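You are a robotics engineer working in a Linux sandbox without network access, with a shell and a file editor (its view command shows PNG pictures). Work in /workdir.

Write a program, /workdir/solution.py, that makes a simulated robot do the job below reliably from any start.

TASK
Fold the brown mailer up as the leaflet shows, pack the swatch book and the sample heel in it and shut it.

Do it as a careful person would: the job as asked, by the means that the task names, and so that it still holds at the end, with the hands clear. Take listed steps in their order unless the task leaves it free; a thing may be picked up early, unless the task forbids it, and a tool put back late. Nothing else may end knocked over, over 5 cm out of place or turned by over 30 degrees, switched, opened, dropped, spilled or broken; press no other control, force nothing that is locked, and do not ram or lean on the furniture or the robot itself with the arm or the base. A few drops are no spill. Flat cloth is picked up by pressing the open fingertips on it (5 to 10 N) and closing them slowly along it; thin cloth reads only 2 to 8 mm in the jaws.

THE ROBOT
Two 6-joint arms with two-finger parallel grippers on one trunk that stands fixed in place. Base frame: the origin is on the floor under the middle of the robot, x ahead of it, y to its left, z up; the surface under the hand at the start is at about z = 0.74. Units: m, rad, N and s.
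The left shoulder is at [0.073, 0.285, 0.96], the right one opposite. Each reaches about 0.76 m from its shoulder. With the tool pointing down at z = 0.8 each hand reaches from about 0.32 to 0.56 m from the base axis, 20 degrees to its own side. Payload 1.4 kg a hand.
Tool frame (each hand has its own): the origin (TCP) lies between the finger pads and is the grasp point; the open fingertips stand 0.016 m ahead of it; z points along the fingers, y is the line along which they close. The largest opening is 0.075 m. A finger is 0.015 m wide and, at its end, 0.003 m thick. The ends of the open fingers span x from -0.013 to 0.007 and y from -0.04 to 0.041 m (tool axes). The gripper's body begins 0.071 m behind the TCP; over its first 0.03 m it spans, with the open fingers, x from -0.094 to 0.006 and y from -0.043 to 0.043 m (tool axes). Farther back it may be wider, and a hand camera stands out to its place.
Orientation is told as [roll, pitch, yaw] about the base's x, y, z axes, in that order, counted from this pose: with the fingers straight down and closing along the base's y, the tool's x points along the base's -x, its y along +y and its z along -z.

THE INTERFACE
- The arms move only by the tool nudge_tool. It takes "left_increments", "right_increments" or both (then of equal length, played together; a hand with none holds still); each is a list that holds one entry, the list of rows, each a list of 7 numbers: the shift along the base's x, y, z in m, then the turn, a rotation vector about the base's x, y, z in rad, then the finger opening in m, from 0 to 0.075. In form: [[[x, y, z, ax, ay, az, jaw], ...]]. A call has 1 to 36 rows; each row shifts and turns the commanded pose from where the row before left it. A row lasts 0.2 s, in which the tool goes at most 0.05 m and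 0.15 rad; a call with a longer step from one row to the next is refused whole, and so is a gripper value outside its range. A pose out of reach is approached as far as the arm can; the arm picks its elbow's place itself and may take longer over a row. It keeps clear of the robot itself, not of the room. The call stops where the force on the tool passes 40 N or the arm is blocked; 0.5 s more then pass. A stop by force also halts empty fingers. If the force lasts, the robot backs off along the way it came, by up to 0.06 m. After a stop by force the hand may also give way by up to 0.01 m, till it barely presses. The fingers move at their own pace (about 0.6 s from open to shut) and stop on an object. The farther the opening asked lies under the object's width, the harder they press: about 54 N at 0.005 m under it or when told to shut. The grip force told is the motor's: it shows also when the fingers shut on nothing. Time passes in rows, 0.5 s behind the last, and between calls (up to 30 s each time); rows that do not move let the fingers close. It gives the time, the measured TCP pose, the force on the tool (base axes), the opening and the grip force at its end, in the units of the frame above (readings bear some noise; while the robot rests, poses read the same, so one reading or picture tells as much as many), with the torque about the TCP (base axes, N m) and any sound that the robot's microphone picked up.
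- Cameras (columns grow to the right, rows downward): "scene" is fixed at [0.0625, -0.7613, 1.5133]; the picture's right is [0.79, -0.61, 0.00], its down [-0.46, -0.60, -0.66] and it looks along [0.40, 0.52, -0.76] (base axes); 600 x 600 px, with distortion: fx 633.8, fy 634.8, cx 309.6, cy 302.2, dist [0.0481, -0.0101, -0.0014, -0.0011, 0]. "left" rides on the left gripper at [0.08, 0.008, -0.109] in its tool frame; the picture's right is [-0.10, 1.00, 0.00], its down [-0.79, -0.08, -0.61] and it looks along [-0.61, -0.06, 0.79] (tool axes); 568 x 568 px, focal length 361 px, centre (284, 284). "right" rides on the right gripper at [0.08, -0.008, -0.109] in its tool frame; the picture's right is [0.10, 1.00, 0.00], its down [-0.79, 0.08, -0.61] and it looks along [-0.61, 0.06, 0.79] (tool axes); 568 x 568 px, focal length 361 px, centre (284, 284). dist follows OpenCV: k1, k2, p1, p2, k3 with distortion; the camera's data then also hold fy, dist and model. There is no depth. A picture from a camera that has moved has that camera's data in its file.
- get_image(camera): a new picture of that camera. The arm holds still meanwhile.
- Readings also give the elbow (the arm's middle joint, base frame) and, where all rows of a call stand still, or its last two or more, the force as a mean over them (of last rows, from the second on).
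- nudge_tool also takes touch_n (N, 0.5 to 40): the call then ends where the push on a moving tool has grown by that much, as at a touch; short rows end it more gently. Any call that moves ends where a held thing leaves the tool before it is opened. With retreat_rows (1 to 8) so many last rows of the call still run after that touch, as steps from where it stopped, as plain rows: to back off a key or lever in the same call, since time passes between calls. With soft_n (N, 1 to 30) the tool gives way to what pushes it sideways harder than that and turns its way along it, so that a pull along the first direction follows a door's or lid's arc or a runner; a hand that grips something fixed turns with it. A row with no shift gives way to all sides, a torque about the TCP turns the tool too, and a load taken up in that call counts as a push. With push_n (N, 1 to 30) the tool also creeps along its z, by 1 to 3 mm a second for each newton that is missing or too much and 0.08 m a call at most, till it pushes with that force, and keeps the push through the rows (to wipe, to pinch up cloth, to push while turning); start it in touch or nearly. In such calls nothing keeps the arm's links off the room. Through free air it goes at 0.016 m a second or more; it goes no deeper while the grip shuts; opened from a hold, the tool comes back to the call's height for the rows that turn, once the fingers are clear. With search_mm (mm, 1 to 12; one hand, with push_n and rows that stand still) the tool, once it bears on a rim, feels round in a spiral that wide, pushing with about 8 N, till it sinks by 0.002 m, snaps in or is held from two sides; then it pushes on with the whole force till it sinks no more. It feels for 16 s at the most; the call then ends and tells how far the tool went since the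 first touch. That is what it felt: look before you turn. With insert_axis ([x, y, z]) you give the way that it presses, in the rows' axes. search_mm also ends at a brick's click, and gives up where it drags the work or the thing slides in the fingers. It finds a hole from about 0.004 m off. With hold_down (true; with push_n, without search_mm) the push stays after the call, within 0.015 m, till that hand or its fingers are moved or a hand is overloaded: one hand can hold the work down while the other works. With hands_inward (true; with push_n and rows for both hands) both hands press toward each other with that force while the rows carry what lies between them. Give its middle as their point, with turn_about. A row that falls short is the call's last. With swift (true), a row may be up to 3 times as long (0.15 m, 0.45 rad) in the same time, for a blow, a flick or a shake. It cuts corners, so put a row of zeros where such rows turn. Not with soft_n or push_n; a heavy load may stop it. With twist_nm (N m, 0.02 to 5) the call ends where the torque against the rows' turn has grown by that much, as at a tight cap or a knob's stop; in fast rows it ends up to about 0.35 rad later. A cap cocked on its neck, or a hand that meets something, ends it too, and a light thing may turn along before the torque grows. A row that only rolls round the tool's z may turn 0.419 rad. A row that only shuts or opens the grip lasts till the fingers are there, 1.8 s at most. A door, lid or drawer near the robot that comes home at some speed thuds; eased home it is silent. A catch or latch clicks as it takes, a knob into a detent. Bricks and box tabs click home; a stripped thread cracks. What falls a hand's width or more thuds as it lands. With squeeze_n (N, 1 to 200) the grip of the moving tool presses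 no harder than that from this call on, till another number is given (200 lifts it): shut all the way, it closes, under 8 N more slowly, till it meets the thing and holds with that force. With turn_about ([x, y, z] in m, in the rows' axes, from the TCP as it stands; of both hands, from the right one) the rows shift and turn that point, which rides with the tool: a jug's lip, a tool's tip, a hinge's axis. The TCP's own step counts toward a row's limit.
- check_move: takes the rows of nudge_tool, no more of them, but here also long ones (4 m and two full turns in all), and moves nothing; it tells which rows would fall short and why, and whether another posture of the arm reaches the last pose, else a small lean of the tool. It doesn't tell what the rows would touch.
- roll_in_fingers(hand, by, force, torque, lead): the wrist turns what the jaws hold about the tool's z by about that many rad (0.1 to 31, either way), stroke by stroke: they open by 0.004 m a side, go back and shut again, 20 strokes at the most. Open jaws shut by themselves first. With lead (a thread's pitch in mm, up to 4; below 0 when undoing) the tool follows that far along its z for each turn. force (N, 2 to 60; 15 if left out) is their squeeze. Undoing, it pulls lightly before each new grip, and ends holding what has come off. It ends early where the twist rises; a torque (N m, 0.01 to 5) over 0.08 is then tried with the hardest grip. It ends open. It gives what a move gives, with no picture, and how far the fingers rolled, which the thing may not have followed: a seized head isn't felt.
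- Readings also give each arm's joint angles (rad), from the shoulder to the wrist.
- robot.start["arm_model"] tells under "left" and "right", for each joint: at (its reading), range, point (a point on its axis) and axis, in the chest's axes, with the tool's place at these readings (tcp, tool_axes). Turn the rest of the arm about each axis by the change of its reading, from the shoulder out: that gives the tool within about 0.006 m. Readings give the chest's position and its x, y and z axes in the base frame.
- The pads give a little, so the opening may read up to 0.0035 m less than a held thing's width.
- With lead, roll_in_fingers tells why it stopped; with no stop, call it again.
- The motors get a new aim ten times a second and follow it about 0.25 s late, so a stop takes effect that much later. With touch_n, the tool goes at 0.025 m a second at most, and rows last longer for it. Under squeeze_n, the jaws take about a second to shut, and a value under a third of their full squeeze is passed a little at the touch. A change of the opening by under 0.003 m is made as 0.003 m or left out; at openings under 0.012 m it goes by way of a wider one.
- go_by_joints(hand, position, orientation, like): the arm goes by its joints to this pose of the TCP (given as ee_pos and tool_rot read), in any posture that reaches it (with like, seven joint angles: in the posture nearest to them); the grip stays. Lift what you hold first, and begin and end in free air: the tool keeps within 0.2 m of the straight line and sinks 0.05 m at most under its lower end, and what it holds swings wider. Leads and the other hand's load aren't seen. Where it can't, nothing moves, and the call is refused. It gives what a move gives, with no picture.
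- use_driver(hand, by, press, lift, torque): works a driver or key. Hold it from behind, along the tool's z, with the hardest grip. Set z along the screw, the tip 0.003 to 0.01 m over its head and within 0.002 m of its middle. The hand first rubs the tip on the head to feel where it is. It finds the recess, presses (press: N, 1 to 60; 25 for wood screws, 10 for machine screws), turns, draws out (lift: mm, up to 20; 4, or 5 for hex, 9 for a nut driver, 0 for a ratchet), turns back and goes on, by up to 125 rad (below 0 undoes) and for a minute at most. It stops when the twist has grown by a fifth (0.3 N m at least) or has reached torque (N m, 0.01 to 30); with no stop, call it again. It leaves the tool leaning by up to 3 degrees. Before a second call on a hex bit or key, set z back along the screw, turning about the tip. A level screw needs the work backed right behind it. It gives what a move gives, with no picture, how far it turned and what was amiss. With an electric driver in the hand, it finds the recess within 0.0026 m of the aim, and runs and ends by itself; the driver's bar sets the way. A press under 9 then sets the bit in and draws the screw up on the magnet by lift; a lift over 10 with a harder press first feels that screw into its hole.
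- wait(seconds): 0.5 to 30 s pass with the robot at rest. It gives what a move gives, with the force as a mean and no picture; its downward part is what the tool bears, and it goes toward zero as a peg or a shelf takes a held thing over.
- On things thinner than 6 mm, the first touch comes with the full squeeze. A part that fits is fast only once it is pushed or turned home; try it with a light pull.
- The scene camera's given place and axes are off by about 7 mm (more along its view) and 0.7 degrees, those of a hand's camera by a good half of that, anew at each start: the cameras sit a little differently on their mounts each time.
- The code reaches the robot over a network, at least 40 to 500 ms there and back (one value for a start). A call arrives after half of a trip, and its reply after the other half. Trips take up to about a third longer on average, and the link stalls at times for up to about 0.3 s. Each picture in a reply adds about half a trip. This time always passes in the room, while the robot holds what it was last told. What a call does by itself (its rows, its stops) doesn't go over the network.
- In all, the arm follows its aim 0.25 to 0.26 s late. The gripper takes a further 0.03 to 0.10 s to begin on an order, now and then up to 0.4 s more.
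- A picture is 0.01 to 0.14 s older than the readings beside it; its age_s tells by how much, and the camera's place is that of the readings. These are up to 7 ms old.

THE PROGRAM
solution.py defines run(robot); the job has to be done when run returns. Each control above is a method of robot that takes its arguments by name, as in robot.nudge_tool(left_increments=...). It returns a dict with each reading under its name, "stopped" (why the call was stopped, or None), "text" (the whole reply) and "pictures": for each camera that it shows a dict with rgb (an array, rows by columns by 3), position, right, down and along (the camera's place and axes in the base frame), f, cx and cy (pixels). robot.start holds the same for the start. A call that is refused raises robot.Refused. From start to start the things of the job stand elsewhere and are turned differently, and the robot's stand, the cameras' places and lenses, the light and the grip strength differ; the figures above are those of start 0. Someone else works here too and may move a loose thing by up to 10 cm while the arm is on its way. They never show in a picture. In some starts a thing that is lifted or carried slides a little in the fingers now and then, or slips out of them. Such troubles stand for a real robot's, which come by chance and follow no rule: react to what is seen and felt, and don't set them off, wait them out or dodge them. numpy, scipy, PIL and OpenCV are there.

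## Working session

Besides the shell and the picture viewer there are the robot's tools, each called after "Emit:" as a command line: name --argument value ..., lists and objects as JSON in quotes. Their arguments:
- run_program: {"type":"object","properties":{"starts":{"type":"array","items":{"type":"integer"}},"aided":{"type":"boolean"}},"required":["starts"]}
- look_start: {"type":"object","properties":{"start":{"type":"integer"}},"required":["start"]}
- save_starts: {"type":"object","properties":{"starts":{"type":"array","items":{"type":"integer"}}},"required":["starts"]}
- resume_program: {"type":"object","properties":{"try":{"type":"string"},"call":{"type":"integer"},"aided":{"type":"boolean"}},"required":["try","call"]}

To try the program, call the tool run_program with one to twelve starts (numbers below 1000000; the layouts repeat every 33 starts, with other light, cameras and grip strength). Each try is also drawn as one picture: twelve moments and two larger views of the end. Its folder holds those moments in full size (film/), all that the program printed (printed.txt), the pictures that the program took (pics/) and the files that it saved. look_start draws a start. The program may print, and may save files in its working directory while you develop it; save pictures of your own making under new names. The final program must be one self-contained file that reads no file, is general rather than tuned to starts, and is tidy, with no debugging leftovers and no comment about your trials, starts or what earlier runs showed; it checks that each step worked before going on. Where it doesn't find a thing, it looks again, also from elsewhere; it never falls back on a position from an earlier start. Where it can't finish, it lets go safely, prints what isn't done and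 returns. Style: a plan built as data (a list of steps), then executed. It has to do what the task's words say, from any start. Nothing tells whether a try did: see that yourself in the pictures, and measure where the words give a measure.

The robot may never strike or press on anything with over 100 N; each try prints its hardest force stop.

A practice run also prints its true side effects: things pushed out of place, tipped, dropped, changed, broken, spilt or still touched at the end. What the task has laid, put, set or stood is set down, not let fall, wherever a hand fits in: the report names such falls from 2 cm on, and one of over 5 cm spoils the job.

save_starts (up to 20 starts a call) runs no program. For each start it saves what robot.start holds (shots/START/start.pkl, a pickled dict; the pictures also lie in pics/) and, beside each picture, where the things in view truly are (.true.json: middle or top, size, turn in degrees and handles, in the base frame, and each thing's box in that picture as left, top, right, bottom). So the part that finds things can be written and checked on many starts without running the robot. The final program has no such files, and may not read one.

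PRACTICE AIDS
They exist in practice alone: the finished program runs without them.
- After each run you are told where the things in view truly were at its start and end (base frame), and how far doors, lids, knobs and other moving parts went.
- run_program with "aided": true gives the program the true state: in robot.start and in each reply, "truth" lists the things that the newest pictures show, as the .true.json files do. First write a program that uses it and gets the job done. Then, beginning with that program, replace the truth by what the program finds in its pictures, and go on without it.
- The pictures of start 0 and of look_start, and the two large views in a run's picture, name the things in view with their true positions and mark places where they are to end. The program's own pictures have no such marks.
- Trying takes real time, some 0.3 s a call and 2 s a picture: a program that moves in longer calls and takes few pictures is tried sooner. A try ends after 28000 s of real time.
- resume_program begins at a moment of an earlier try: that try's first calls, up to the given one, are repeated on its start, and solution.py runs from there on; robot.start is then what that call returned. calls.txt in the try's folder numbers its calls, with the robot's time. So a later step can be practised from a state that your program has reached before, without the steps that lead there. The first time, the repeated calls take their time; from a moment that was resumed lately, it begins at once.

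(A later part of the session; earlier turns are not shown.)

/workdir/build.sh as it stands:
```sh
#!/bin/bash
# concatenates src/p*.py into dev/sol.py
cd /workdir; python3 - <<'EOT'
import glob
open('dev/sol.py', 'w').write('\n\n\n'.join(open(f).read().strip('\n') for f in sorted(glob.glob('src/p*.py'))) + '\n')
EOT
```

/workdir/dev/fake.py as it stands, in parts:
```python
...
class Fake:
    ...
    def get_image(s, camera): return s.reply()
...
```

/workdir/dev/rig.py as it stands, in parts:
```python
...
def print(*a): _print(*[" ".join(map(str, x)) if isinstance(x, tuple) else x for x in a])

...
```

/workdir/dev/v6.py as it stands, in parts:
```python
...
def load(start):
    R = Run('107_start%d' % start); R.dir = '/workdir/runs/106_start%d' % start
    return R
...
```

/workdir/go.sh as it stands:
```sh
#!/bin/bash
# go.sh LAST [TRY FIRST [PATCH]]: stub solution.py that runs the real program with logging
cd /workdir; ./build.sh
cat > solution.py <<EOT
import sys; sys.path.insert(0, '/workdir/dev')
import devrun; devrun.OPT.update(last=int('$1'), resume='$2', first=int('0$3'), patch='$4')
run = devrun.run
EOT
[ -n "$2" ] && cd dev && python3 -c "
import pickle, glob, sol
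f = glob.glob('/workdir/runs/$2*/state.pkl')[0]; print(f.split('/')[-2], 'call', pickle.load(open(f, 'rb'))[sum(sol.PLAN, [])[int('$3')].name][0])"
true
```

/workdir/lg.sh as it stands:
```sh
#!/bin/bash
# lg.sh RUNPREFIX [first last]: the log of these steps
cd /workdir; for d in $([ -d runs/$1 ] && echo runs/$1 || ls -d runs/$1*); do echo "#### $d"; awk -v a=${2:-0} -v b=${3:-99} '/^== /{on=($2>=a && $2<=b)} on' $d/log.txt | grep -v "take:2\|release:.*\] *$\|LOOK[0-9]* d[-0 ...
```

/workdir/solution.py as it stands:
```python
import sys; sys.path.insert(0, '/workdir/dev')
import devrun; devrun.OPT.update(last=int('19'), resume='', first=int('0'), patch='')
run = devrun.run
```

View /workdir/dev/v1.png

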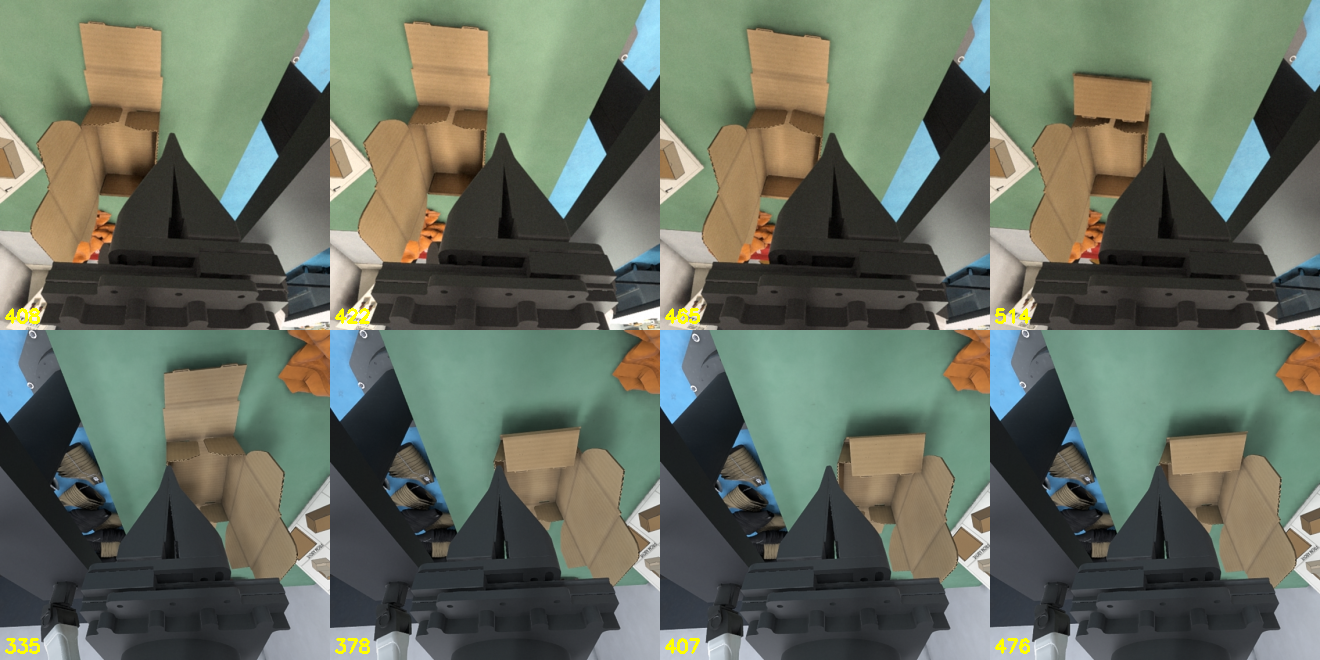

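Emit:
run_program --starts '[149,151]' --aided true

```text
start 149: the program ran to its end; ended at 796 s after 394 calls; force stops 0; side effects: mailer front is still touched; picture: runs/113_start149/film.png
truly, at the start (base frame, m): brown mailer middle [0.339, -0.062, 0.741], turned -79.0 degrees; swatch book middle [0.428, 0.222, 0.748], turned -55.0 degrees; brown mailer inside top [0.343, -0.061, 0.743], turned -79.0 degrees; sample heel middle [0.391, -0.459, 0.748], turned -23.0 degrees; brown mailer left outer wall middle [0.313, 0.071, 0.741], turned to 0.0 degrees (shut 90.0, open 0.0); brown mailer left front ear middle [0.222, 0.046, 0.741], turned to -0.0 degrees (shut 90.0, open 0.0); brown mailer left wall top middle [0.306, 0.105, 0.741], turned to 0.0 degrees (shut 90.0, open 0.0); brown mailer left inner wall middle [0.3, 0.138, 0.741], turned to 0.0 degrees (shut 90.0, open 0.0); brown mailer left back ear middle [0.407, 0.082, 0.741], turned to 0.0 degrees (shut 90.0, open 0.0); brown mailer front wall middle [0.246, -0.08, 0.741], turned to 0.0 degrees (shut 90.0, open 0.0); brown mailer right front ear middle [0.271, -0.206, 0.741], turned to -0.0 degrees (shut 90.0, open 0.0); brown mailer right wall top middle [0.372, -0.229, 0.741], turned to 0.0 degrees (shut 90.0, open 0.0); brown mailer right inner wall middle [0.378, -0.262, 0.741], turned to 0.0 degrees (shut 90.0, open 0.0); brown mailer right outer wall middle [0.365, -0.194, 0.741], turned to 0.0 degrees (shut 90.0, open 0.0); brown mailer back wall middle [0.433, -0.043, 0.741], turned to -0.0 degrees (shut 90.0, open 0.0); brown mailer right back ear middle [0.456, -0.17, 0.741], turned to 0.0 degrees (shut 90.0, open 0.0)
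truly, at the end (base frame, m): brown mailer middle [0.463, 0.0, 0.742], turned -90.0 degrees; swatch book middle [0.395, 0.396, 0.748], turned 19.0 degrees; brown mailer inside top [0.467, 0.0, 0.743], turned -90.0 degrees; sample heel middle [0.391, -0.459, 0.748], turned -23.0 degrees; brown mailer front wall middle [0.399, -0.001, 0.773], turned to 90.1 degrees (shut 90.0, open 0.0); brown mailer left inner wall middle [0.463, 0.096, 0.773], turned to 87.8 degrees (shut 90.0, open 0.0); brown mailer left outer wall middle [0.463, 0.103, 0.773], turned to 89.6 degrees (shut 90.0, open 0.0); brown mailer left wall top middle [0.463, 0.1, 0.804], turned to 91.6 degrees (shut 90.0, open 0.0); brown mailer left back ear middle [0.498, 0.1, 0.772], turned to 89.6 degrees (shut 90.0, open 0.0); brown mailer back wall middle [0.527, 0.0, 0.773], turned to 89.3 degrees (shut 90.0, open 0.0); brown mailer right front ear middle [0.428, -0.101, 0.772], turned to 89.6 degrees (shut 90.0, open 0.0); brown mailer left lid wing middle [0.529, 0.115, 0.868], turned to 0.2 degrees (shut 90.0, open 0.0); brown mailer right inner wall middle [0.463, -0.097, 0.773], turned to 86.6 degrees (shut 90.0, open 0.0); brown mailer lid middle [0.529, 0.0, 0.867], turned to -1.0 degrees (shut 90.0, open 0.0); brown mailer right wall top middle [0.463, -0.101, 0.804], turned to 92.7 degrees (shut 90.0, open 0.0); brown mailer right outer wall middle [0.463, -0.104, 0.773], turned to 89.6 degrees (shut 90.0, open 0.0)
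truly, parts that move: brown mailer left outer wall turns from 90 (shut) to 0 (open) degrees: 0 at the start, 0 to 90.6 on the way, 89.6 at the end; brown mailer left front ear turns from 90 (shut) to 0 (open) degrees: -0 at the start, -3.1 to 163.1 on the way, 89.5 at the end; brown mailer left wall top turns from 90 (shut) to 0 (open) degrees: 0 at the start, 0 to 97.5 on the way, 91.6 at the end; brown mailer left inner wall turns from 90 (shut) to 0 (open) degrees: 0 at the start, 0 to 108.5 on the way, 87.8 at the end; brown mailer left back ear turns from 90 (shut) to 0 (open) degrees: 0 at the start, -28.4 to 141.4 on the way, 89.6 at the end; brown mailer front wall turns from 90 (shut) to 0 (open) degrees: 0 at the start, 0 to 136.1 on the way, 90.1 at the end; brown mailer right front ear turns from 90 (shut) to 0 (open) degrees: -0 at the start, -3.1 to 160.5 on the way, 89.6 at the end; brown mailer right wall top turns from 90 (shut) to 0 (open) degrees: 0 at the start, 0 to 99.6 on the way, 92.7 at the end
  MISS 4 pry the right lid wing up
END #394 back=89 front=90 lbe=90 lfe=90 li=88 lo=90 lt=92 rbe=90 rfe=90 ri=87 ro=90 rt=93 rw=-13

start 151: the program ran to its end; ended at 898 s after 384 calls; force stops 0; side effects: mailer front is still touched; picture: runs/113_start151/film.png
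truly, at the start (base frame, m): brown mailer middle [0.401, -0.176, 0.741], turned -75.0 degrees; swatch book middle [0.409, 0.17, 0.748], turned 119.0 degrees; brown mailer inside top [0.404, -0.175, 0.743], turned -75.0 degrees; sample heel middle [0.443, -0.542, 0.748], turned 12.0 degrees; brown mailer left front ear middle [0.276, -0.076, 0.741], turned to -0.0 degrees (shut 90.0, open 0.0); brown mailer left inner wall middle [0.348, 0.021, 0.741], turned to 0.0 degrees (shut 90.0, open 0.0); brown mailer left wall top middle [0.357, -0.012, 0.741], turned to 0.0 degrees (shut 90.0, open 0.0); brown mailer left outer wall middle [0.366, -0.045, 0.741], turned to 0.0 degrees (shut 90.0, open 0.0); brown mailer left back ear middle [0.458, -0.027, 0.741], turned to 0.0 degrees (shut 90.0, open 0.0); brown mailer front wall middle [0.309, -0.2, 0.741], turned to 0.0 degrees (shut 90.0, open 0.0); brown mailer back wall middle [0.493, -0.151, 0.741], turned to -0.0 degrees (shut 90.0, open 0.0); brown mailer left lid wing middle [0.555, -0.015, 0.741], turned to 0.0 degrees (shut 90.0, open 0.0); brown mailer right front ear middle [0.343, -0.324, 0.741], turned to -0.0 degrees (shut 90.0, open 0.0); brown mailer right inner wall middle [0.454, -0.373, 0.741], turned to 0.0 degrees (shut 90.0, open 0.0); brown mailer lid middle [0.584, -0.127, 0.741], turned to 0.0 degrees (shut 90.0, open 0.0); brown mailer right wall top middle [0.445, -0.34, 0.741], turned to 0.0 degrees (shut 90.0, open 0.0)
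truly, at the end (base frame, m): brown mailer middle [0.478, 0.004, 0.742], turned -89.0 degrees; brown mailer inside top [0.482, 0.004, 0.743], turned -89.0 degrees; brown mailer front wall middle [0.414, 0.003, 0.773], turned to 89.3 degrees (shut 90.0, open 0.0); brown mailer left inner wall middle [0.477, 0.101, 0.773], turned to 88.1 degrees (shut 90.0, open 0.0); brown mailer left outer wall middle [0.476, 0.108, 0.773], turned to 89.6 degrees (shut 90.0, open 0.0); brown mailer left wall top middle [0.476, 0.104, 0.804], turned to 91.2 degrees (shut 90.0, open 0.0); brown mailer left back ear middle [0.512, 0.105, 0.772], turned to 89.6 degrees (shut 90.0, open 0.0); brown mailer back wall middle [0.543, 0.005, 0.773], turned to 89.2 degrees (shut 90.0, open 0.0); brown mailer left lid wing middle [0.542, 0.121, 0.868], turned to 0.1 degrees (shut 90.0, open 0.0); brown mailer right inner wall middle [0.48, -0.092, 0.773], turned to 88.1 degrees (shut 90.0, open 0.0); brown mailer lid middle [0.544, 0.005, 0.867], turned to -0.4 degrees (shut 90.0, open 0.0); brown mailer right wall top middle [0.48, -0.096, 0.804], turned to 91.2 degrees (shut 90.0, open 0.0); brown mailer right outer wall middle [0.48, -0.099, 0.773], turned to 89.6 degrees (shut 90.0, open 0.0); brown mailer right back ear middle [0.515, -0.095, 0.772], turned to 89.6 degrees (shut 90.0, open 0.0); brown mailer right lid wing middle [0.549, -0.11, 0.868], turned to -7.9 degrees (shut 90.0, open 0.0); brown mailer tuck flap middle [0.546, 0.005, 0.957], turned to 0.5 degrees (shut 90.0, open 0.0)
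truly, parts that move: brown mailer left front ear turns from 90 (shut) to 0 (open) degrees: -0 at the start, -3.1 to 162.3 on the way, 89.5 at the end; brown mailer left inner wall turns from 90 (shut) to 0 (open) degrees: 0 at the start, 0 to 107.5 on the way, 88.1 at the end; brown mailer left wall top turns from 90 (shut) to 0 (open) degrees: 0 at the start, 0 to 97.8 on the way, 91.2 at the end; brown mailer left outer wall turns from 90 (shut) to 0 (open) degrees: 0 at the start, 0 to 90.6 on the way, 89.6 at the end; brown mailer left back ear turns from 90 (shut) to 0 (open) degrees: 0 at the start, -50.3 to 140.8 on the way, 89.6 at the end; brown mailer front wall turns from 90 (shut) to 0 (open) degrees: 0 at the start, 0 to 136 on the way, 89.3 at the end; brown mailer back wall turns from 90 (shut) to 0 (open) degrees: -0 at the start, -1 to 153.9 on the way, 89.2 at the end; brown mailer left lid wing turns from 90 (shut) to 0 (open) degrees: 0 at the start, 0 to 0.1 on the way, 0.1 at the end
  MISS 4 pry the right lid wing up
END #384 back=89 front=89 lbe=90 lfe=90 li=88 lo=90 lt=91 rbe=90 rfe=90 ri=88 ro=90 rt=91 rw=-8
```

```bash
cd /workdir; ./lg.sh 113_start149 18 19; ./go.sh 19 113_start149 19; sed -n 296,312p runs/112_start151/calls.txt | awk '{printf "%s:%s%s ", $1,$2,substr($4,1,1)}'
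```

```text
#### runs/113_start149
== 18 pry the right inner wall up (#357, 719 s)
 #359 LOOK42 d1,1,1 rfe=88(94) 
 #361 pry_up:11 r[-12,255,-1 e0,-2,-1] 
 #362 pry_up:12 r[-13,232,-1 e-1,-5,-1] l[-68,52,20 e-6,-2,-1 g1.9] 
 #363 pry_up:14 r[-13,229,15 e-1,-4,-6] rt=7 ri=7
 #364 pry_up:14 r[-13,227,23 e-1,-2,-8] rt=11 ri=11
 #365 pry_up:14 r[-13,224,30 e-1,0,-7] rt=14 ri=14
 #366 pry_up:14 r[-13,221,35 e-1,2,-8] ri=19
 #367 pry_up:14 r[-13,217,40 e-1,4,-8] ri=25
 #368 pry_up:14 r[-13,214,43 e-1,6,-9] ri=29
 #369 wait 1.5 
 #370 pry_up:18 r[-14,259,64 e-2,2,-7] l[-68,56,19 e-6,1,-2 g1.9] rt=3 ri=12
 #373 LOOK43 d1,0,1 rfe=88(94) rt=-3(3) ri=21(12) 
== 19 roll the right side wall over (#373, 746 s)
 #375 LOOK44 d1,1,1 rfe=88(94) rt=-4(3) ri=20(12) 
 #377 roll:31 r[-15,217,11 e0,6,-4] rt=8 ri=19
 #378 roll:32 r[-23,95,93 e-2,-3,1 g40.0] ri=15 ro=90 rbe=90
 #379 roll:35 r[-15,100,75 e0,-8,10 g37.4] l[-67,55,19 e-6,0,-2 g1.9] rt=12 ri=22
 #380 roll:35 r[-16,98,68 e-1,-4,4 g34.8] l[-67,55,20 e-5,0,-2 g1.9] rt=20 ri=28
 #381 roll:35 r[-17,98,59 e-2,0,-4 g32.6] l[-67,55,20 e-6,0,-2 g1.9] rt=49
 #382 roll:39 r[-17,101,48 e-2,5,-12 g30.3] l[-67,57,19 e-6,2,-3 g1.9] rt=99 ri=25
 #383 roll:39 r[-16,100,46 e-1,5,-9 g25.5] l[-68,59,18 e-6,3,-4 g1.9] ri=40
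 #384 roll:39 r[-17,95,45 e-2,2,-7 g25.2] l[-67,58,19 e-6,2,-3 g1.9] rfe=93 ri=44
 #385 roll:41 r[33,83,15 e-3,-1,3 g44.0] ri=49
 #386 roll:42 r[35,95,18 e-1,-4,6 g16.3] rt=73 ri=99
 #387 roll:47 r[35,97,17 e-1,-3,5 g8.5] rfe=90 ri=109 @463,0,0
 #388 roll:48 r[29,105,9 e-7,5,-3 g8.5] 
  HEARD click, click
 #389 roll:49 r[32,106,10 e-4,6,-2 g12.2] Fr-5,-4,27=28 rt=93 ri=87 back=89
 #390 roll:53 r[-27,91,91 e3,0,-4 g30.3] 
 #394 LOOK45 d1,1,0 ro=88(90) rt=90(93) ri=90(87) 
END #394 back=89 front=90 lbe=90 lfe=90 li=88 lo=90 lt=92 rbe=90 rfe=90 ri=87 ro=90 rt=93 rw=-13
113_start149 call 373
296:682.9n 297:684.1n 298:685.5n 299:687.9w 300:691.6n 301:695.3n 302:695.7g 303:696.2g 304:696.8g 305:697.4g 306:704.4n 307:706.8n 308:711.3n 309:713.1n 310:715.1n 311:716.9n 312:718.9n 
```

Emit:
resume_program --try "112_start149" --call 390 --aided true

```text
start 149: the program ran to its end; ended at 1039 s after 111 calls; force stops 0; side effects: mailer front is still touched; picture: runs/114_start149/film.png
truly, at the start (base frame, m): brown mailer middle [0.339, -0.062, 0.741], turned -79.0 degrees; swatch book middle [0.428, 0.222, 0.748], turned -55.0 degrees; brown mailer inside top [0.343, -0.061, 0.743], turned -79.0 degrees; sample heel middle [0.391, -0.459, 0.748], turned -23.0 degrees; brown mailer left outer wall middle [0.313, 0.071, 0.741], turned to 0.0 degrees (shut 90.0, open 0.0); brown mailer left front ear middle [0.222, 0.046, 0.741], turned to -0.0 degrees (shut 90.0, open 0.0); brown mailer left wall top middle [0.306, 0.105, 0.741], turned to 0.0 degrees (shut 90.0, open 0.0); brown mailer left inner wall middle [0.3, 0.138, 0.741], turned to 0.0 degrees (shut 90.0, open 0.0); brown mailer left back ear middle [0.407, 0.082, 0.741],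 turned to 0.0 degrees (shut 90.0, open 0.0); brown mailer front wall middle [0.246, -0.08, 0.741], turned to 0.0 degrees (shut 90.0, open 0.0); brown mailer right front ear middle [0.271, -0.206, 0.741], turned to -0.0 degrees (shut 90.0, open 0.0); brown mailer right wall top middle [0.372, -0.229, 0.741], turned to 0.0 degrees (shut 90.0, open 0.0); brown mailer right inner wall middle [0.378, -0.262, 0.741], turned to 0.0 degrees (shut 90.0, open 0.0); brown mailer right outer wall middle [0.365, -0.194, 0.741], turned to 0.0 degrees (shut 90.0, open 0.0); brown mailer back wall middle [0.433, -0.043, 0.741], turned to -0.0 degrees (shut 90.0, open 0.0); brown mailer right back ear middle [0.456, -0.17, 0.741], turned to 0.0 degrees (shut 90.0, open 0.0)
truly, at the end (base frame, m): brown mailer middle [0.475, 0.004, 0.742], turned -89.0 degrees; swatch book middle [0.396, 0.396, 0.748], turned 19.0 degrees; brown mailer inside top [0.479, 0.004, 0.743], turned -89.0 degrees; sample heel middle [0.391, -0.459, 0.748], turned -23.0 degrees; brown mailer front wall middle [0.411, 0.003, 0.773], turned to 88.8 degrees (shut 90.0, open 0.0); brown mailer left inner wall middle [0.474, 0.1, 0.773], turned to 87.4 degrees (shut 90.0, open 0.0); brown mailer left outer wall middle [0.474, 0.108, 0.773], turned to 89.6 degrees (shut 90.0, open 0.0); brown mailer left wall top middle [0.474, 0.104, 0.805], turned to 92.0 degrees (shut 90.0, open 0.0); brown mailer left back ear middle [0.509, 0.105, 0.772], turned to 89.6 degrees (shut 90.0, open 0.0); brown mailer back wall middle [0.54, 0.005, 0.773], turned to 89.2 degrees (shut 90.0, open 0.0); brown mailer right front ear middle [0.441, -0.097, 0.772], turned to 89.6 degrees (shut 90.0, open 0.0); brown mailer left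 lid wing middle [0.539, 0.121, 0.868], turned to 0.1 degrees (shut 90.0, open 0.0); brown mailer right inner wall middle [0.477, -0.092, 0.774], turned to 88.6 degrees (shut 90.0, open 0.0); brown mailer lid middle [0.541, 0.005, 0.867], turned to -0.5 degrees (shut 90.0, open 0.0); brown mailer right wall top middle [0.477, -0.096, 0.805], turned to 90.7 degrees (shut 90.0, open 0.0); brown mailer right outer wall middle [0.477, -0.099, 0.773], turned to 89.6 degrees (shut 90.0, open 0.0)
truly, parts that move: brown mailer left outer wall turns from 90 (shut) to 0 (open) degrees: 0 at the start, 0 to 90.5 on the way, 89.6 at the end; brown mailer left front ear turns from 90 (shut) to 0 (open) degrees: -0 at the start, -4.2 to 160 on the way, 89.6 at the end; brown mailer left wall top turns from 90 (shut) to 0 (open) degrees: 0 at the start, 0 to 98.2 on the way, 92 at the end; brown mailer left inner wall turns from 90 (shut) to 0 (open) degrees: 0 at the start, 0 to 109.9 on the way, 87.4 at the end; brown mailer left back ear turns from 90 (shut) to 0 (open) degrees: 0 at the start, -68.7 to 145.8 on the way, 89.6 at the end; brown mailer front wall turns from 90 (shut) to 0 (open) degrees: 0 at the start, 0 to 136.8 on the way, 88.8 at the end; brown mailer right front ear turns from 90 (shut) to 0 (open) degrees: -0 at the start, -4.2 to 160.8 on the way, 89.6 at the end; brown mailer right wall top turns from 90 (shut) to 0 (open) degrees: 0 at the start, -0.5 to 98.9 on the way, 90.7 at the end
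  STOP stopped in row 4 (right hand): the held thing left the tool; the commanded pose is now the measured one
  TROUBLE the side wall's tabs haven't clicked home
  MISS 19 roll the right side wall over
  TROUBLE something holds a hand back
  MISS 19 roll the right side wall over
  STOP stopped in row 5 (right hand): the held thing left the tool; the commanded pose is now the measured one
END #484 back=89 front=89 lbe=90 lfe=90 li=87 lo=90 lt=92 rbe=90 rfe=90 ri=89 ro=90 rt=91 rw=-8
```

```bash
cd /workdir; ./lg.sh 114_start149 19 19 | sed 's/ l\[[^]]*\]//' | cut -c1-130 | head -75; ./go.sh 16 113_start151 16
```

```text
#### runs/114_start149
== 19 roll the right side wall over (#373, 0 s)
 #375 LOOK0 d1,1,1 rfe=88(95) rt=-7(3) rw=-7(-13) lo=90 lfe=90 lt=92 li=87 lbe=90 front=90 rfe=95 rt=3 ri=12 back=88 rbe=87 rw=-13
 #376 roll:30 rt=0 ri=7
 #377 roll:31 r[-14,211,22 e1,0,8] 
 #378 roll:32 r[-25,94,96 e-4,-4,4 g40.3] rw=-8
 #379 roll:35 r[-19,104,70 e-4,-5,5 g37.4] 
 #380 roll:35 r[-34,97,48 e-19,-5,-17 g34.4 r2,5,-2] 
 #381 roll:35 r[-36,97,43 e-21,-2,-20 g31.8 r2,6,-2] 
 #382 roll:39 r[-34,106,37 e-19,10,-22 g29.2 r3,6,0] rfe=64
  STOP stopped in row 4 (right hand): the held thing left the tool
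 #384 roll:39 r[-29,112,34 e-14,17,-21 g24.4 r4,4,2] Fl-2,-2,23=22 
 #385 roll:39 r[-29,116,32 e-14,23,-20 g24.1 r4,3,2] rfe=58
 #386 roll:41 r[31,91,9 e-5,7,-3 g42.9] rfe=80
 #387 roll:42 r[37,102,9 e1,3,-3 g14.1] rfe=90
 #388 roll:47 r[36,102,9 e0,2,-3 g2.2] rbe=90
 #389 roll:48 r[33,107,5 e-3,7,-7 g2.2] Fr-5,-3,23=23 
 #390 roll:49 r[41,114,3 e5,14,-9 g12.6 r2,-1,4] rfe=87 rbe=83
 #391 roll:47 r[39,102,9 e3,2,-3 g2.2] rfe=88 rbe=90
 #392 roll:48 r[32,110,-1 e-4,10,-13 g2.2] Fr-8,-5,23=24 
 #393 roll:49 r[42,115,2 e6,16,-10 g12.6 r4,-2,4] rbe=82
 #394 roll:47 r[38,101,9 e2,1,-3 g2.2] rbe=90
 #395 roll:48 r[31,109,-2 e-5,9,-14 g2.2] Fr-5,-1,26=26 
 #396 roll:49 r[42,113,2 e6,13,-10 g12.6] rbe=82
 #397 roll:47 r[38,102,9 e2,2,-3 g2.2] rbe=90
 #398 roll:48 r[29,113,-2 e-7,13,-14 g2.2] Fr-6,-4,30=30 back=90 @462,-3,-1
 #399 roll:49 r[38,119,-2 e2,19,-14 g12.9 r4,-2,4] Fr0,-8,23=24 rfe=87 rbe=83
 #400 roll:53 r[-31,96,90 e-1,5,-5 g30.3] rfe=83 @460,-4,-2
  TROUBLE the side wall's tabs haven't clicked home
 #409 let_go:8 @457,2,-2
 #414 LOOK1 d1,1,1 rbe=89(83) ro=0(-0) rt=-8(0) ri=16(7) 
  MISS 19 roll the right side wall over
== 19 roll the right side wall over (#414, 890 s)
 #417 LOOK2 d1,1,1 rbe=89(83) rt=-8(0) ri=15(7) 
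 #418 take:3 
 #419 take:4 
 #420 take:7 @462,0,-1
 #421 take:8 
 #423 LOOK3 d1,1,1 rbe=89(83) rt=-8(0) ri=15(7) 
 #425 roll:31 r[-14,231,6 e1,20,-8 r3,1,2] rt=3 ri=10 @464,2,1
 #426 roll:32 r[-27,102,86 e-7,4,-6 g40.0] rfe=90 rt=8 ri=16 ro=88 rbe=89
 #427 roll:35 r[-19,111,62 e-4,3,-4 g37.0] rt=7 ri=12 ro=90
 #428 roll:35 r[-21,112,55 e-6,10,-9 g34.4] Fl0,2,22=22 ri=10
 #429 roll:35 r[-40,115,17 e-25,17,-46 g31.1 r6,9,2] rt=3
 #430 roll:35 r[-22,114,53 e-7,7,-16 g45.5] 
 #431 roll:35 r[-23,111,53 e-8,14,-13 g39.6 r2,3,1] rfe=92 rt=8 rbe=91
 #432 roll:35 r[-22,112,54 e-7,18,-10 g37.0 r1,3,1] rfe=103 rt=13 rbe=102
 #433 roll:35 r[-22,113,59 e-7,7,-13 g51.8] rfe=95 rt=5 rbe=94
 #434 roll:35 r[-22,113,51 e-7,19,-17 g45.9 r2,3,2] Fl-2,5,22=22 rt=10
 #435 roll:35 r[-22,117,48 e-7,26,-17 g42.9 r3,3,3] rfe=102 rt=2 rbe=102
 #436 roll:39 r[-46,122,12 e-31,26,-47 g27.8 r6,9,2] rfe=95 ro=74 rbe=88
 #437 roll:39 r[-48,132,8 e-33,37,-47 g24.8 r8,9,3] ro=71
 #438 roll:39 r[-46,127,17 e-31,34,-35 g25.2 r7,7,2] ro=88
 #439 roll:41 r[24,126,18 e-12,42,6 g42.5 r8,2,4] front=87 rfe=100 rt=10 ri=15 ro=91 rbe=100 @498,36,10
  TROUBLE something holds a hand back
 #440 let_go:8 r[23,136,17 e-2,10,-1 g43.7] rfe=95 rt=5 ri=11 rbe=90
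 #441 let_go:8 r[20,147,19 e-4,20,1 g62.2 r4,0,3] rt=8 rbe=94
 #442 let_go:8 r[-24,122,61 e-2,9,-7 g62.5] rt=2 ri=9 ro=81 rbe=89 @494,33,8
 #443 let_go:8 r[-71,106,112 e-3,6,-7 g62.5] ro=51
 #444 watch:4 rbe=87
 #445 let_go:8 @492,30,7
 #452 LOOK4 d1,2,0 rfe=88(95) ro=53(51) rt=-28(2) ri=49(9) 
  MISS 19 roll the right side wall over
== 19 roll the right side wall over (#452, 962 s)
 #455 LOOK5 d1,0,0 rfe=88(95) rt=-33(2) ri=43(9) 
 #456 take:3 
 #457 take:4 front=89 @496,31,7
 #458 take:7 @475,4,1
 #459 take:8 
 #461 LOOK6 d3,1,1 rfe=88(95) rt=-33(2) ri=44(9) 
 #463 roll:31 r[-12,211,19 e3,0,4] 
 #464 roll:32 r[-22,96,96 e-2,-2,4 g40.0] rt=8 ri=14 ro=90 rbe=90
 #465 roll:35 r[-13,103,78 e2,-5,12 g37.0] rt=10 ri=16
 #466 roll:35 r[-15,100,70 e0,-2,6 g34.4] rt=17 ri=22
 #467 roll:35 r[-17,99,62 e-2,1,-1 g31.8] rt=42
113_start151 call 307
```

Emit:
resume_program --try "112_start151" --call 303 --aided true

```text
start 151: the program ran to its end; ended at 755 s after 22 calls; force stops 0; side effects: mailer front is still touched; picture: runs/115_start151/film.png
truly, at the start (base frame, m): brown mailer middle [0.401, -0.176, 0.741], turned -75.0 degrees; swatch book middle [0.409, 0.17, 0.748], turned 119.0 degrees; brown mailer inside top [0.404, -0.175, 0.743], turned -75.0 degrees; sample heel middle [0.443, -0.542, 0.748], turned 12.0 degrees; brown mailer left front ear middle [0.276, -0.076, 0.741], turned to -0.0 degrees (shut 90.0, open 0.0); brown mailer left inner wall middle [0.348, 0.021, 0.741], turned to 0.0 degrees (shut 90.0, open 0.0); brown mailer left wall top middle [0.357, -0.012, 0.741], turned to 0.0 degrees (shut 90.0, open 0.0); brown mailer left outer wall middle [0.366, -0.045, 0.741], turned to 0.0 degrees (shut 90.0,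 open 0.0); brown mailer left back ear middle [0.458, -0.027, 0.741], turned to 0.0 degrees (shut 90.0, open 0.0); brown mailer front wall middle [0.309, -0.2, 0.741], turned to 0.0 degrees (shut 90.0, open 0.0); brown mailer back wall middle [0.493, -0.151, 0.741], turned to -0.0 degrees (shut 90.0, open 0.0); brown mailer left lid wing middle [0.555, -0.015, 0.741], turned to 0.0 degrees (shut 90.0, open 0.0); brown mailer right front ear middle [0.343, -0.324, 0.741], turned to -0.0 degrees (shut 90.0, open 0.0); brown mailer right inner wall middle [0.454, -0.373, 0.741], turned to 0.0 degrees (shut 90.0, open 0.0); brown mailer lid middle [0.584, -0.127, 0.741], turned to 0.0 degrees (shut 90.0, open 0.0); brown mailer right wall top middle [0.445, -0.34, 0.741], turned to 0.0 degrees (shut 90.0, open 0.0)
truly, at the end (base frame, m): brown mailer middle [0.469, 0.005, 0.742], turned -90.0 degrees; swatch book middle [0.418, 0.359, 0.748], turned -160.0 degrees; brown mailer inside top [0.473, 0.005, 0.743], turned -90.0 degrees; brown mailer right front ear middle [0.433, -0.095, 0.773], turned to 90.7 degrees (shut 90.0, open 0.0); brown mailer front wall middle [0.404, 0.005, 0.773], turned to 88.1 degrees (shut 90.0, open 0.0); brown mailer right outer wall middle [0.47, -0.13, 0.742], turned to 0.1 degrees (shut 90.0, open 0.0); brown mailer right back ear middle [0.506, -0.096, 0.773], turned to 88.0 degrees (shut 90.0, open 0.0); brown mailer back wall middle [0.534, 0.005, 0.773], turned to 88.0 degrees (shut 90.0, open 0.0); brown mailer right lid wing middle [0.528, -0.108, 0.869], turned to 25.1 degrees (shut 90.0, open 0.0); brown mailer right inner wall middle [0.47, -0.199, 0.742], turned to -0.0 degrees (shut 90.0, open 0.0); brown mailer left inner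 wall middle [0.468, 0.101, 0.773], turned to 88.5 degrees (shut 90.0, open 0.0); brown mailer lid middle [0.538, 0.005, 0.867], turned to -0.4 degrees (shut 90.0, open 0.0); brown mailer left wall top middle [0.468, 0.105, 0.804], turned to 90.8 degrees (shut 90.0, open 0.0); brown mailer left outer wall middle [0.468, 0.108, 0.773], turned to 89.5 degrees (shut 90.0, open 0.0); brown mailer left back ear middle [0.505, 0.105, 0.773], turned to 89.5 degrees (shut 90.0, open 0.0); brown mailer left lid wing middle [0.537, 0.121, 0.868], turned to 0.1 degrees (shut 90.0, open 0.0)
truly, parts that move: brown mailer left front ear turns from 90 (shut) to 0 (open) degrees: -0 at the start, -3.3 to 156.9 on the way, 89.5 at the end; brown mailer left inner wall turns from 90 (shut) to 0 (open) degrees: 0 at the start, 0 to 109.4 on the way, 88.5 at the end; brown mailer left wall top turns from 90 (shut) to 0 (open) degrees: 0 at the start, 0 to 93.8 on the way, 90.8 at the end; brown mailer left outer wall turns from 90 (shut) to 0 (open) degrees: 0 at the start, -0.1 to 90.5 on the way, 89.5 at the end; brown mailer left back ear turns from 90 (shut) to 0 (open) degrees: 0 at the start, -58.6 to 146.3 on the way, 89.5 at the end; brown mailer front wall turns from 90 (shut) to 0 (open) degrees: 0 at the start, 0 to 136.2 on the way, 88.1 at the end; brown mailer back wall turns from 90 (shut) to 0 (open) degrees: -0 at the start, -0.6 to 156.2 on the way, 88 at the end; brown mailer left lid wing turns from 90 (shut) to 0 (open) degrees: 0 at the start, 0 to 0.1 on the way, 0.1 at the end
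  STOP stopped in row 5 (left hand): the held thing left the tool; the commanded pose is now the measured one
END #329 back=88 flap=3 front=88 lbe=90 lfe=90 li=88 lo=90 lt=91 rbe=88 rfe=91 rw=25
```

```bash
cd /workdir; cp dev/sol.py solution.py; grep -l go_by_joints dev/*.py | head; ./lg.sh 115 16 16 | sed 's/ r\[[^]]*\]//' | cut -c1-120; cd dev; cat > x6.py <<'E'
import pickle, glob, numpy as np
rows = []
for f in sorted(glob.glob('/workdir/runs/1*/looks.pkl') + glob.glob('/workdir/runs/09[89]*/looks.pkl')):
    for L in pickle.load(open(f, 'rb')):
        e = L.get('expected', {})
        for s in ('left_', 'right_'):
            if e.get(s + 'inner') == 24: A, T = L['fit'][1], L['truth'][1]; rows.append((T.get(s + 'top', 0) + T.get(s + 'inner', 0), A[s + 'outer'], A[s + 'top'], A[s + 'inner']))
rows = np.array(sorted(rows)); print(len(rows)); print(' | '.join('%.0f: %.0f %.0f %.0f' % tuple(r) for r in rows))
E
python3 x6.py
```

```text
dev/rig.py
#### runs/115_start151
== 16 roll the left side wall over (#307, 0 s)
 #309 LOOK0 d-11,-5,-1 lfe=87(93) rw=37(25) lfe=93 li=20 lbe=86 front=88 back=84 rfe=91 rbe=88 rw=25 @466,7,1 book=419,3
 #310 roll:30 li=23
 #311 roll:31 l[-12,216,18 e3,4,3] li=29 lt=4 lo=2
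 #312 roll:32 l[-21,95,102 e-1,-3,10 g39.9] li=31 lt=6 lo=86 lbe=89
 #313 roll:35 l[-16,103,78 e-1,-5,12 g37.0] li=29 lt=4 lo=89
 #314 roll:35 l[-18,100,67 e-3,-2,3 g34.3] li=40 lt=10 lbe=91
 #315 roll:35 l[-18,100,61 e-3,2,-2 g32.0] li=50 lt=17
 #316 roll:39 l[-19,105,48 e-4,9,-12 g29.4] li=60 lt=71 lo=86 lbe=89
 #317 roll:39 l[-18,107,47 e-3,12,-8 g24.4] lfe=90 lt=86 lo=88
 #318 roll:39 l[-18,101,48 e-3,8,-4 g24.1] li=53 lt=93
 #319 roll:41 l[35,85,16 e-1,1,4 g42.9] li=55 @469,5,0
  STOP stopped in row 5 (left hand): the held thing left the tool
 #321 roll:42 l[36,97,16 e0,-2,4 g15.2] Fr-4,-3,24=24 li=103 lt=72 back=86
 #322 roll:47 l[38,100,17 e2,0,5 g8.3] li=109 lo=90
 #323 roll:48 l[32,105,10 e-4,5,-2 g8.3] 
  HEARD click, click
 #324 roll:49 l[31,107,7 e-5,7,-5 g12.5] Fl-3,-2,24=23 li=88 lt=92 back=88
 #325 roll:53 l[-28,90,94 e2,-1,-1 g30.4] 
 #326 roll:54 Fr-3,-1,26=26 
 #329 LOOK1 d-11,-6,0 lo=89(90) lt=90(91) li=90(88) flap=3
END #329 back=88 flap=3 front=88 lbe=90 lfe=90 li=88 lo=90 lt=91 rbe=88 rfe=91 rw=25
112
11: -2 -3 19 | 14: -1 -4 19 | 15: -0 -3 21 | 15: 0 -4 21 | 16: 2 -5 19 | 16: -1 -2 21 | 16: 1 -4 21 | 17: 0 -3 20 | 17: 1 -3 21 | 17: -0 -3 21 | 17: 0 -3 21 | 18: -0 -2 21 | 18: 0 -2 22 | 18: -0 -2 22 | 18: -0 -2 22 | 18: -1 -1 23 | 18: 0 -2 21 | 18: -0 -2 22 | 18: 0 -2 22 | 18: 1 -3 21 | 19: -1 -2 23 | 19: 1 -4 22 | 19: 0 -1 22 | 19: 0 -3 22 | 19: 0 -2 21 | 19: 2 -3 21 | 19: -0 -0 21 | 19: -1 0 22 | 19: -0 -1 22 | 19: 0 -1 22 | 20: 1 -2 23 | 20: 0 -1 22 | 20: 1 -1 21 | 20: 1 -3 21 | 20: 1 -2 22 | 20: 1 -2 21 | 20: 1 -2 22 | 20: -0 -1 23 | 20: 1 -1 21 | 20: 1 -2 22 | 20: 0 0 24 | 20: 0 -1 23 | 20: 1 -2 22 | 21: -0 -1 22 | 21: 1 -2 23 | 21: 0 -1 22 | 21: 0 -1 23 | 21: 0 -2 23 | 21: 1 -1 24 | 21: 1 -1 23 | 21: 0 -1 23 | 21: 1 -1 22 | 21: 1 -2 23 | 21: 1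 -3 23 | 21: -0 -1 23 | 21: -0 -0 22 | 21: 0 -1 22 | 21: 1 -2 22 | 22: -0 -1 23 | 22: 1 -1 22 | 22: 0 -1 23 | 22: 1 -2 23 | 22: 1 -2 23 | 22: 1 -2 24 | 22: 2 -1 23 | 22: 0 -1 23 | 22: 0 -1 24 | 22: 0 0 22 | 22: 1 -0 22 | 22: 1 -1 22 | 22: 2 -2 23 | 22: 1 -1 23 | 22: 0 -1 23 | 22: 1 -1 23 | 22: 1 -1 23 | 22: 0 -1 23 | 22: 0 -0 23 | 22: 0 -1 23 | 22: 1 -0 23 | 22: 0 -0 23 | 23: 0 -1 23 | 23: 0 -0 24 | 23: 1 -1 23 | 23: 0 0 23 | 23: 2 4 17 | 23: 1 -2 24 | 23: 1 -1 23 | 23: 2 -2 24 | 23: 1 -0 24 | 23: 1 -0 24 | 24: 1 -0 24 | 24: 1 -0 23 | 24: 1 -0 24 | 24: 1 -0 23 | 24: 1 -1 24 | 24: 1 -1 24 | 24: 1 -0 23 | 24: 1 -1 24 | 24: 2 -2 25 | 25: 2 -0 24 | 25: 0 1 24 | 25: -0 2 25 | 25: 1 1 23 | 25: 1 0 24 | 25: 1 0 24 | 25: 1 -1 24 | 25: 1 1 24 | 25: 2 -1 25 | 26: 1 1 25 | 26: 1 1 25 | 26: 2 -4 30 | 27: 1 -3 31
```

```bash
cd /workdir; sed -n 306,378p runs/112_start151/calls.txt | awk '{printf "%s:%.1f%s ", $1,$2-p,substr($4,1,1); p=$2}'; echo; sed -n 440,484p runs/112_start149/calls.txt | awk '{printf "%s:%.1f%s ", $1,$2-p,substr($4,1,1); p=$2}'; echo; grep -n "go_by_joints" -B3 -A6 dev/rig.py | head -40; cat > solution.py <<'E'
def run(robot):
    T = {}
    for c in ('scene', 'left', 'right'):
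        for t in robot.get_image(camera=c)['truth']: T[t['name']] = t
    print({k.replace('brown mailer ', ''): round(t['now']) for k, t in T.items() if 'now' in t}, T.get('brown mailer', {}).get('centre'))
    print({k: v for k, v in robot.start.items() if 'ee_pos' in k or 'gap' in k or k == 'stopped' or k.endswith('t_force')})
E
```

```text
306:704.4n 307:2.4n 308:4.5n 309:1.8n 310:2.0n 311:1.8n 312:2.0n 313:1.8n 314:2.2n 315:4.6n 316:2.4n 317:1.4n 318:2.7n 319:2.5n 320:5.1n 321:2.6n 322:4.7n 323:5.9n 324:2.3n 325:5.0n 326:5.7n 327:2.5n 328:5.1n 329:6.8n 330:2.5n 331:5.1n 332:2.4n 333:1.5n 334:1.7n 335:2.4n 336:2.2n 337:4.7n 338:2.7n 339:1.7n 340:2.3n 341:2.4n 342:2.1n 343:0.4g 344:0.5g 345:0.6g 346:3.3n 347:0.3g 348:0.6g 349:2.7n 350:2.1n 351:1.5n 352:2.6n 353:0.4g 354:0.6g 355:4.9n 356:2.3n 357:2.7n 358:1.9n 359:2.0n 360:4.7n 361:2.2n 362:1.8n 363:2.3n 364:2.3n 365:4.3n 366:2.7n 367:1.6n 368:2.4n 369:2.3n 370:2.2n 371:0.4g 372:0.5g 373:0.6g 374:3.2n 375:0.4g 376:0.6g 377:2.7n 378:2.1n 
440:901.3g 441:6.4n 442:2.2n 443:4.1n 444:1.8n 445:1.7n 446:1.6n 447:1.6n 448:1.7n 449:1.8n 450:4.4n 451:1.7n 452:2.2n 453:4.9n 454:2.2n 455:4.4n 456:5.7n 457:2.0n 458:4.8n 459:5.5n 460:2.2n 461:4.9n 462:6.4n 463:2.3n 464:5.0n 465:2.2n 466:1.3n 467:1.4n 468:2.1n 469:2.0n 470:3.8n 471:2.3n 472:1.4n 473:2.0n 474:2.1n 475:1.8n 476:0.1g 477:0.2g 478:0.3g 479:2.3n 480:0.2g 481:0.2g 482:2.4n 483:2.3n 484:1.1n 
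128-        return s.move({h: [(p, R, jaw)]}, **k)
129-    def joints(s, h, p, R, like=None):
130-        kw = {} if like is None else dict(like=[like[0], like[1], 0, *like[2:]])
131:        r = s.robot.go_by_joints(hand=h.name, position=[float(x) for x in p], orientation=[float(x) for x in to_rpy(R)], **kw)
132-        s.take(r); s.n += 1; h.cp, h.cR = np.array(p, float), R
133-        if r['stopped']: print('   stopped:', r['stopped']); h.sync()
134-        return r
135-    def pic(s, cam):
136-        r = s.robot.get_image(camera=cam); s.take(r); s.n += 1
137-        p = r['pictures'][cam]; s.save()
```

Emit:
resume_program --try "112_start151" --call 311 --aided true

```text
start 151: the program ran to its end; ended at 719 s after 3 calls; force stops 0; side effects: mailer front is still touched; mailer left side is still touched; mailer left inner is still touched; picture: runs/116_start151/film.png
truly, at the start (base frame, m): brown mailer middle [0.401, -0.176, 0.741], turned -75.0 degrees; swatch book middle [0.409, 0.17, 0.748], turned 119.0 degrees; brown mailer inside top [0.404, -0.175, 0.743], turned -75.0 degrees; sample heel middle [0.443, -0.542, 0.748], turned 12.0 degrees; brown mailer left front ear middle [0.276, -0.076, 0.741], turned to -0.0 degrees (shut 90.0, open 0.0); brown mailer left inner wall middle [0.348, 0.021, 0.741], turned to 0.0 degrees (shut 90.0, open 0.0); brown mailer left wall top middle [0.357, -0.012, 0.741], turned to 0.0 degrees (shut 90.0, open 0.0); brown mailer left outer wall middle [0.366, -0.045, 0.741], turned to 0.0 degrees (shut 90.0, open 0.0); brown mailer left back ear middle [0.458, -0.027, 0.741], turned to 0.0 degrees (shut 90.0, open 0.0); brown mailer front wall middle [0.309, -0.2, 0.741], turned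 to 0.0 degrees (shut 90.0, open 0.0); brown mailer back wall middle [0.493, -0.151, 0.741], turned to -0.0 degrees (shut 90.0, open 0.0); brown mailer left lid wing middle [0.555, -0.015, 0.741], turned to 0.0 degrees (shut 90.0, open 0.0); brown mailer right front ear middle [0.343, -0.324, 0.741], turned to -0.0 degrees (shut 90.0, open 0.0); brown mailer right inner wall middle [0.454, -0.373, 0.741], turned to 0.0 degrees (shut 90.0, open 0.0); brown mailer lid middle [0.584, -0.127, 0.741], turned to 0.0 degrees (shut 90.0, open 0.0); brown mailer right wall top middle [0.445, -0.34, 0.741], turned to 0.0 degrees (shut 90.0, open 0.0)
truly, at the end (base frame, m): brown mailer middle [0.466, 0.007, 0.741], turned -89.0 degrees; swatch book middle [0.418, 0.359, 0.748], turned -160.0 degrees; brown mailer left wall top middle [0.465, 0.108, 0.808], turned to 16.3 degrees (shut 90.0, open 0.0); brown mailer left front ear middle [0.428, 0.104, 0.773], turned to 92.8 degrees (shut 90.0, open 0.0); brown mailer left outer wall middle [0.465, 0.11, 0.773], turned to 90.5 degrees (shut 90.0, open 0.0); brown mailer left inner wall middle [0.465, 0.079, 0.823], turned to 50.8 degrees (shut 90.0, open 0.0); brown mailer right front ear middle [0.432, -0.094, 0.773], turned to 90.7 degrees (shut 90.0, open 0.0); brown mailer front wall middle [0.401, 0.005, 0.773], turned to 87.6 degrees (shut 90.0, open 0.0); brown mailer left back ear middle [0.503, 0.107, 0.775], turned to 91.0 degrees (shut 90.0, open 0.0); brown mailer right outer wall middle [0.469, -0.128, 0.742], turned to 0.0 degrees (shut 90.0, open 0.0); brown mailer right back ear middle [0.507, -0.094, 0.775], turned to 88.1 degrees (shut 90.0, open 0.0); brown mailer left lid wing middle [0.542, 0.123, 0.868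], turned to 0.1 degrees (shut 90.0, open 0.0); brown mailer right wall top middle [0.469, -0.163, 0.742], turned to 0.1 degrees (shut 90.0, open 0.0); brown mailer back wall middle [0.534, 0.008, 0.773], turned to 84.1 degrees (shut 90.0, open 0.0); brown mailer lid middle [0.544, 0.008, 0.866], turned to -0.5 degrees (shut 90.0, open 0.0); brown mailer right inner wall middle [0.47, -0.198, 0.742], turned to -0.0 degrees (shut 90.0, open 0.0)
truly, parts that move: brown mailer left front ear turns from 90 (shut) to 0 (open) degrees: -0 at the start, -0 to 92.8 on the way, 92.8 at the end; brown mailer left inner wall turns from 90 (shut) to 0 (open) degrees: 0 at the start, 0 to 50.8 on the way, 50.8 at the end; brown mailer left wall top turns from 90 (shut) to 0 (open) degrees: 0 at the start, 0 to 16.3 on the way, 16.3 at the end; brown mailer left outer wall turns from 90 (shut) to 0 (open) degrees: 0 at the start, 0 to 90.5 on the way, 90.5 at the end; brown mailer left back ear turns from 90 (shut) to 0 (open) degrees: 0 at the start, 0 to 91 on the way, 91 at the end; brown mailer front wall turns from 90 (shut) to 0 (open) degrees: 0 at the start, 0 to 87.8 on the way, 87.6 at the end; brown mailer back wall turns from 90 (shut) to 0 (open) degrees: -0 at the start, -0 to 84.2 on the way, 84.1 at the end; brown mailer left lid wing turns from 90 (shut) to 0 (open) degrees: 0 at the start, 0 to 0.1 on the way, 0.1 at the end
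{'left wall top': 16, 'left front ear': 93, 'left outer wall': 90, 'left inner wall': 51, 'right front ear': 91, 'front wall': 88, 'left back ear': 91, 'right outer wall': 0, 'right back ear': 88, 'left lid wing': 0, 'right wall top': 0, 'back wall': 84, 'lid': 0, 'right inner wall': 0} [0.466, 0.007, 0.741]
{'stopped': None, 'left_ee_pos': [0.4385, 0.1134, 0.8118], 'left_force': [0.2, 2.7, 8.8], 'left_finger_gap': 0.032, 'right_ee_pos': [0.3997, -0.0438, 0.783], 'right_force': [-1.0, 0.4, 18.2], 'right_finger_gap': 0.002}
```

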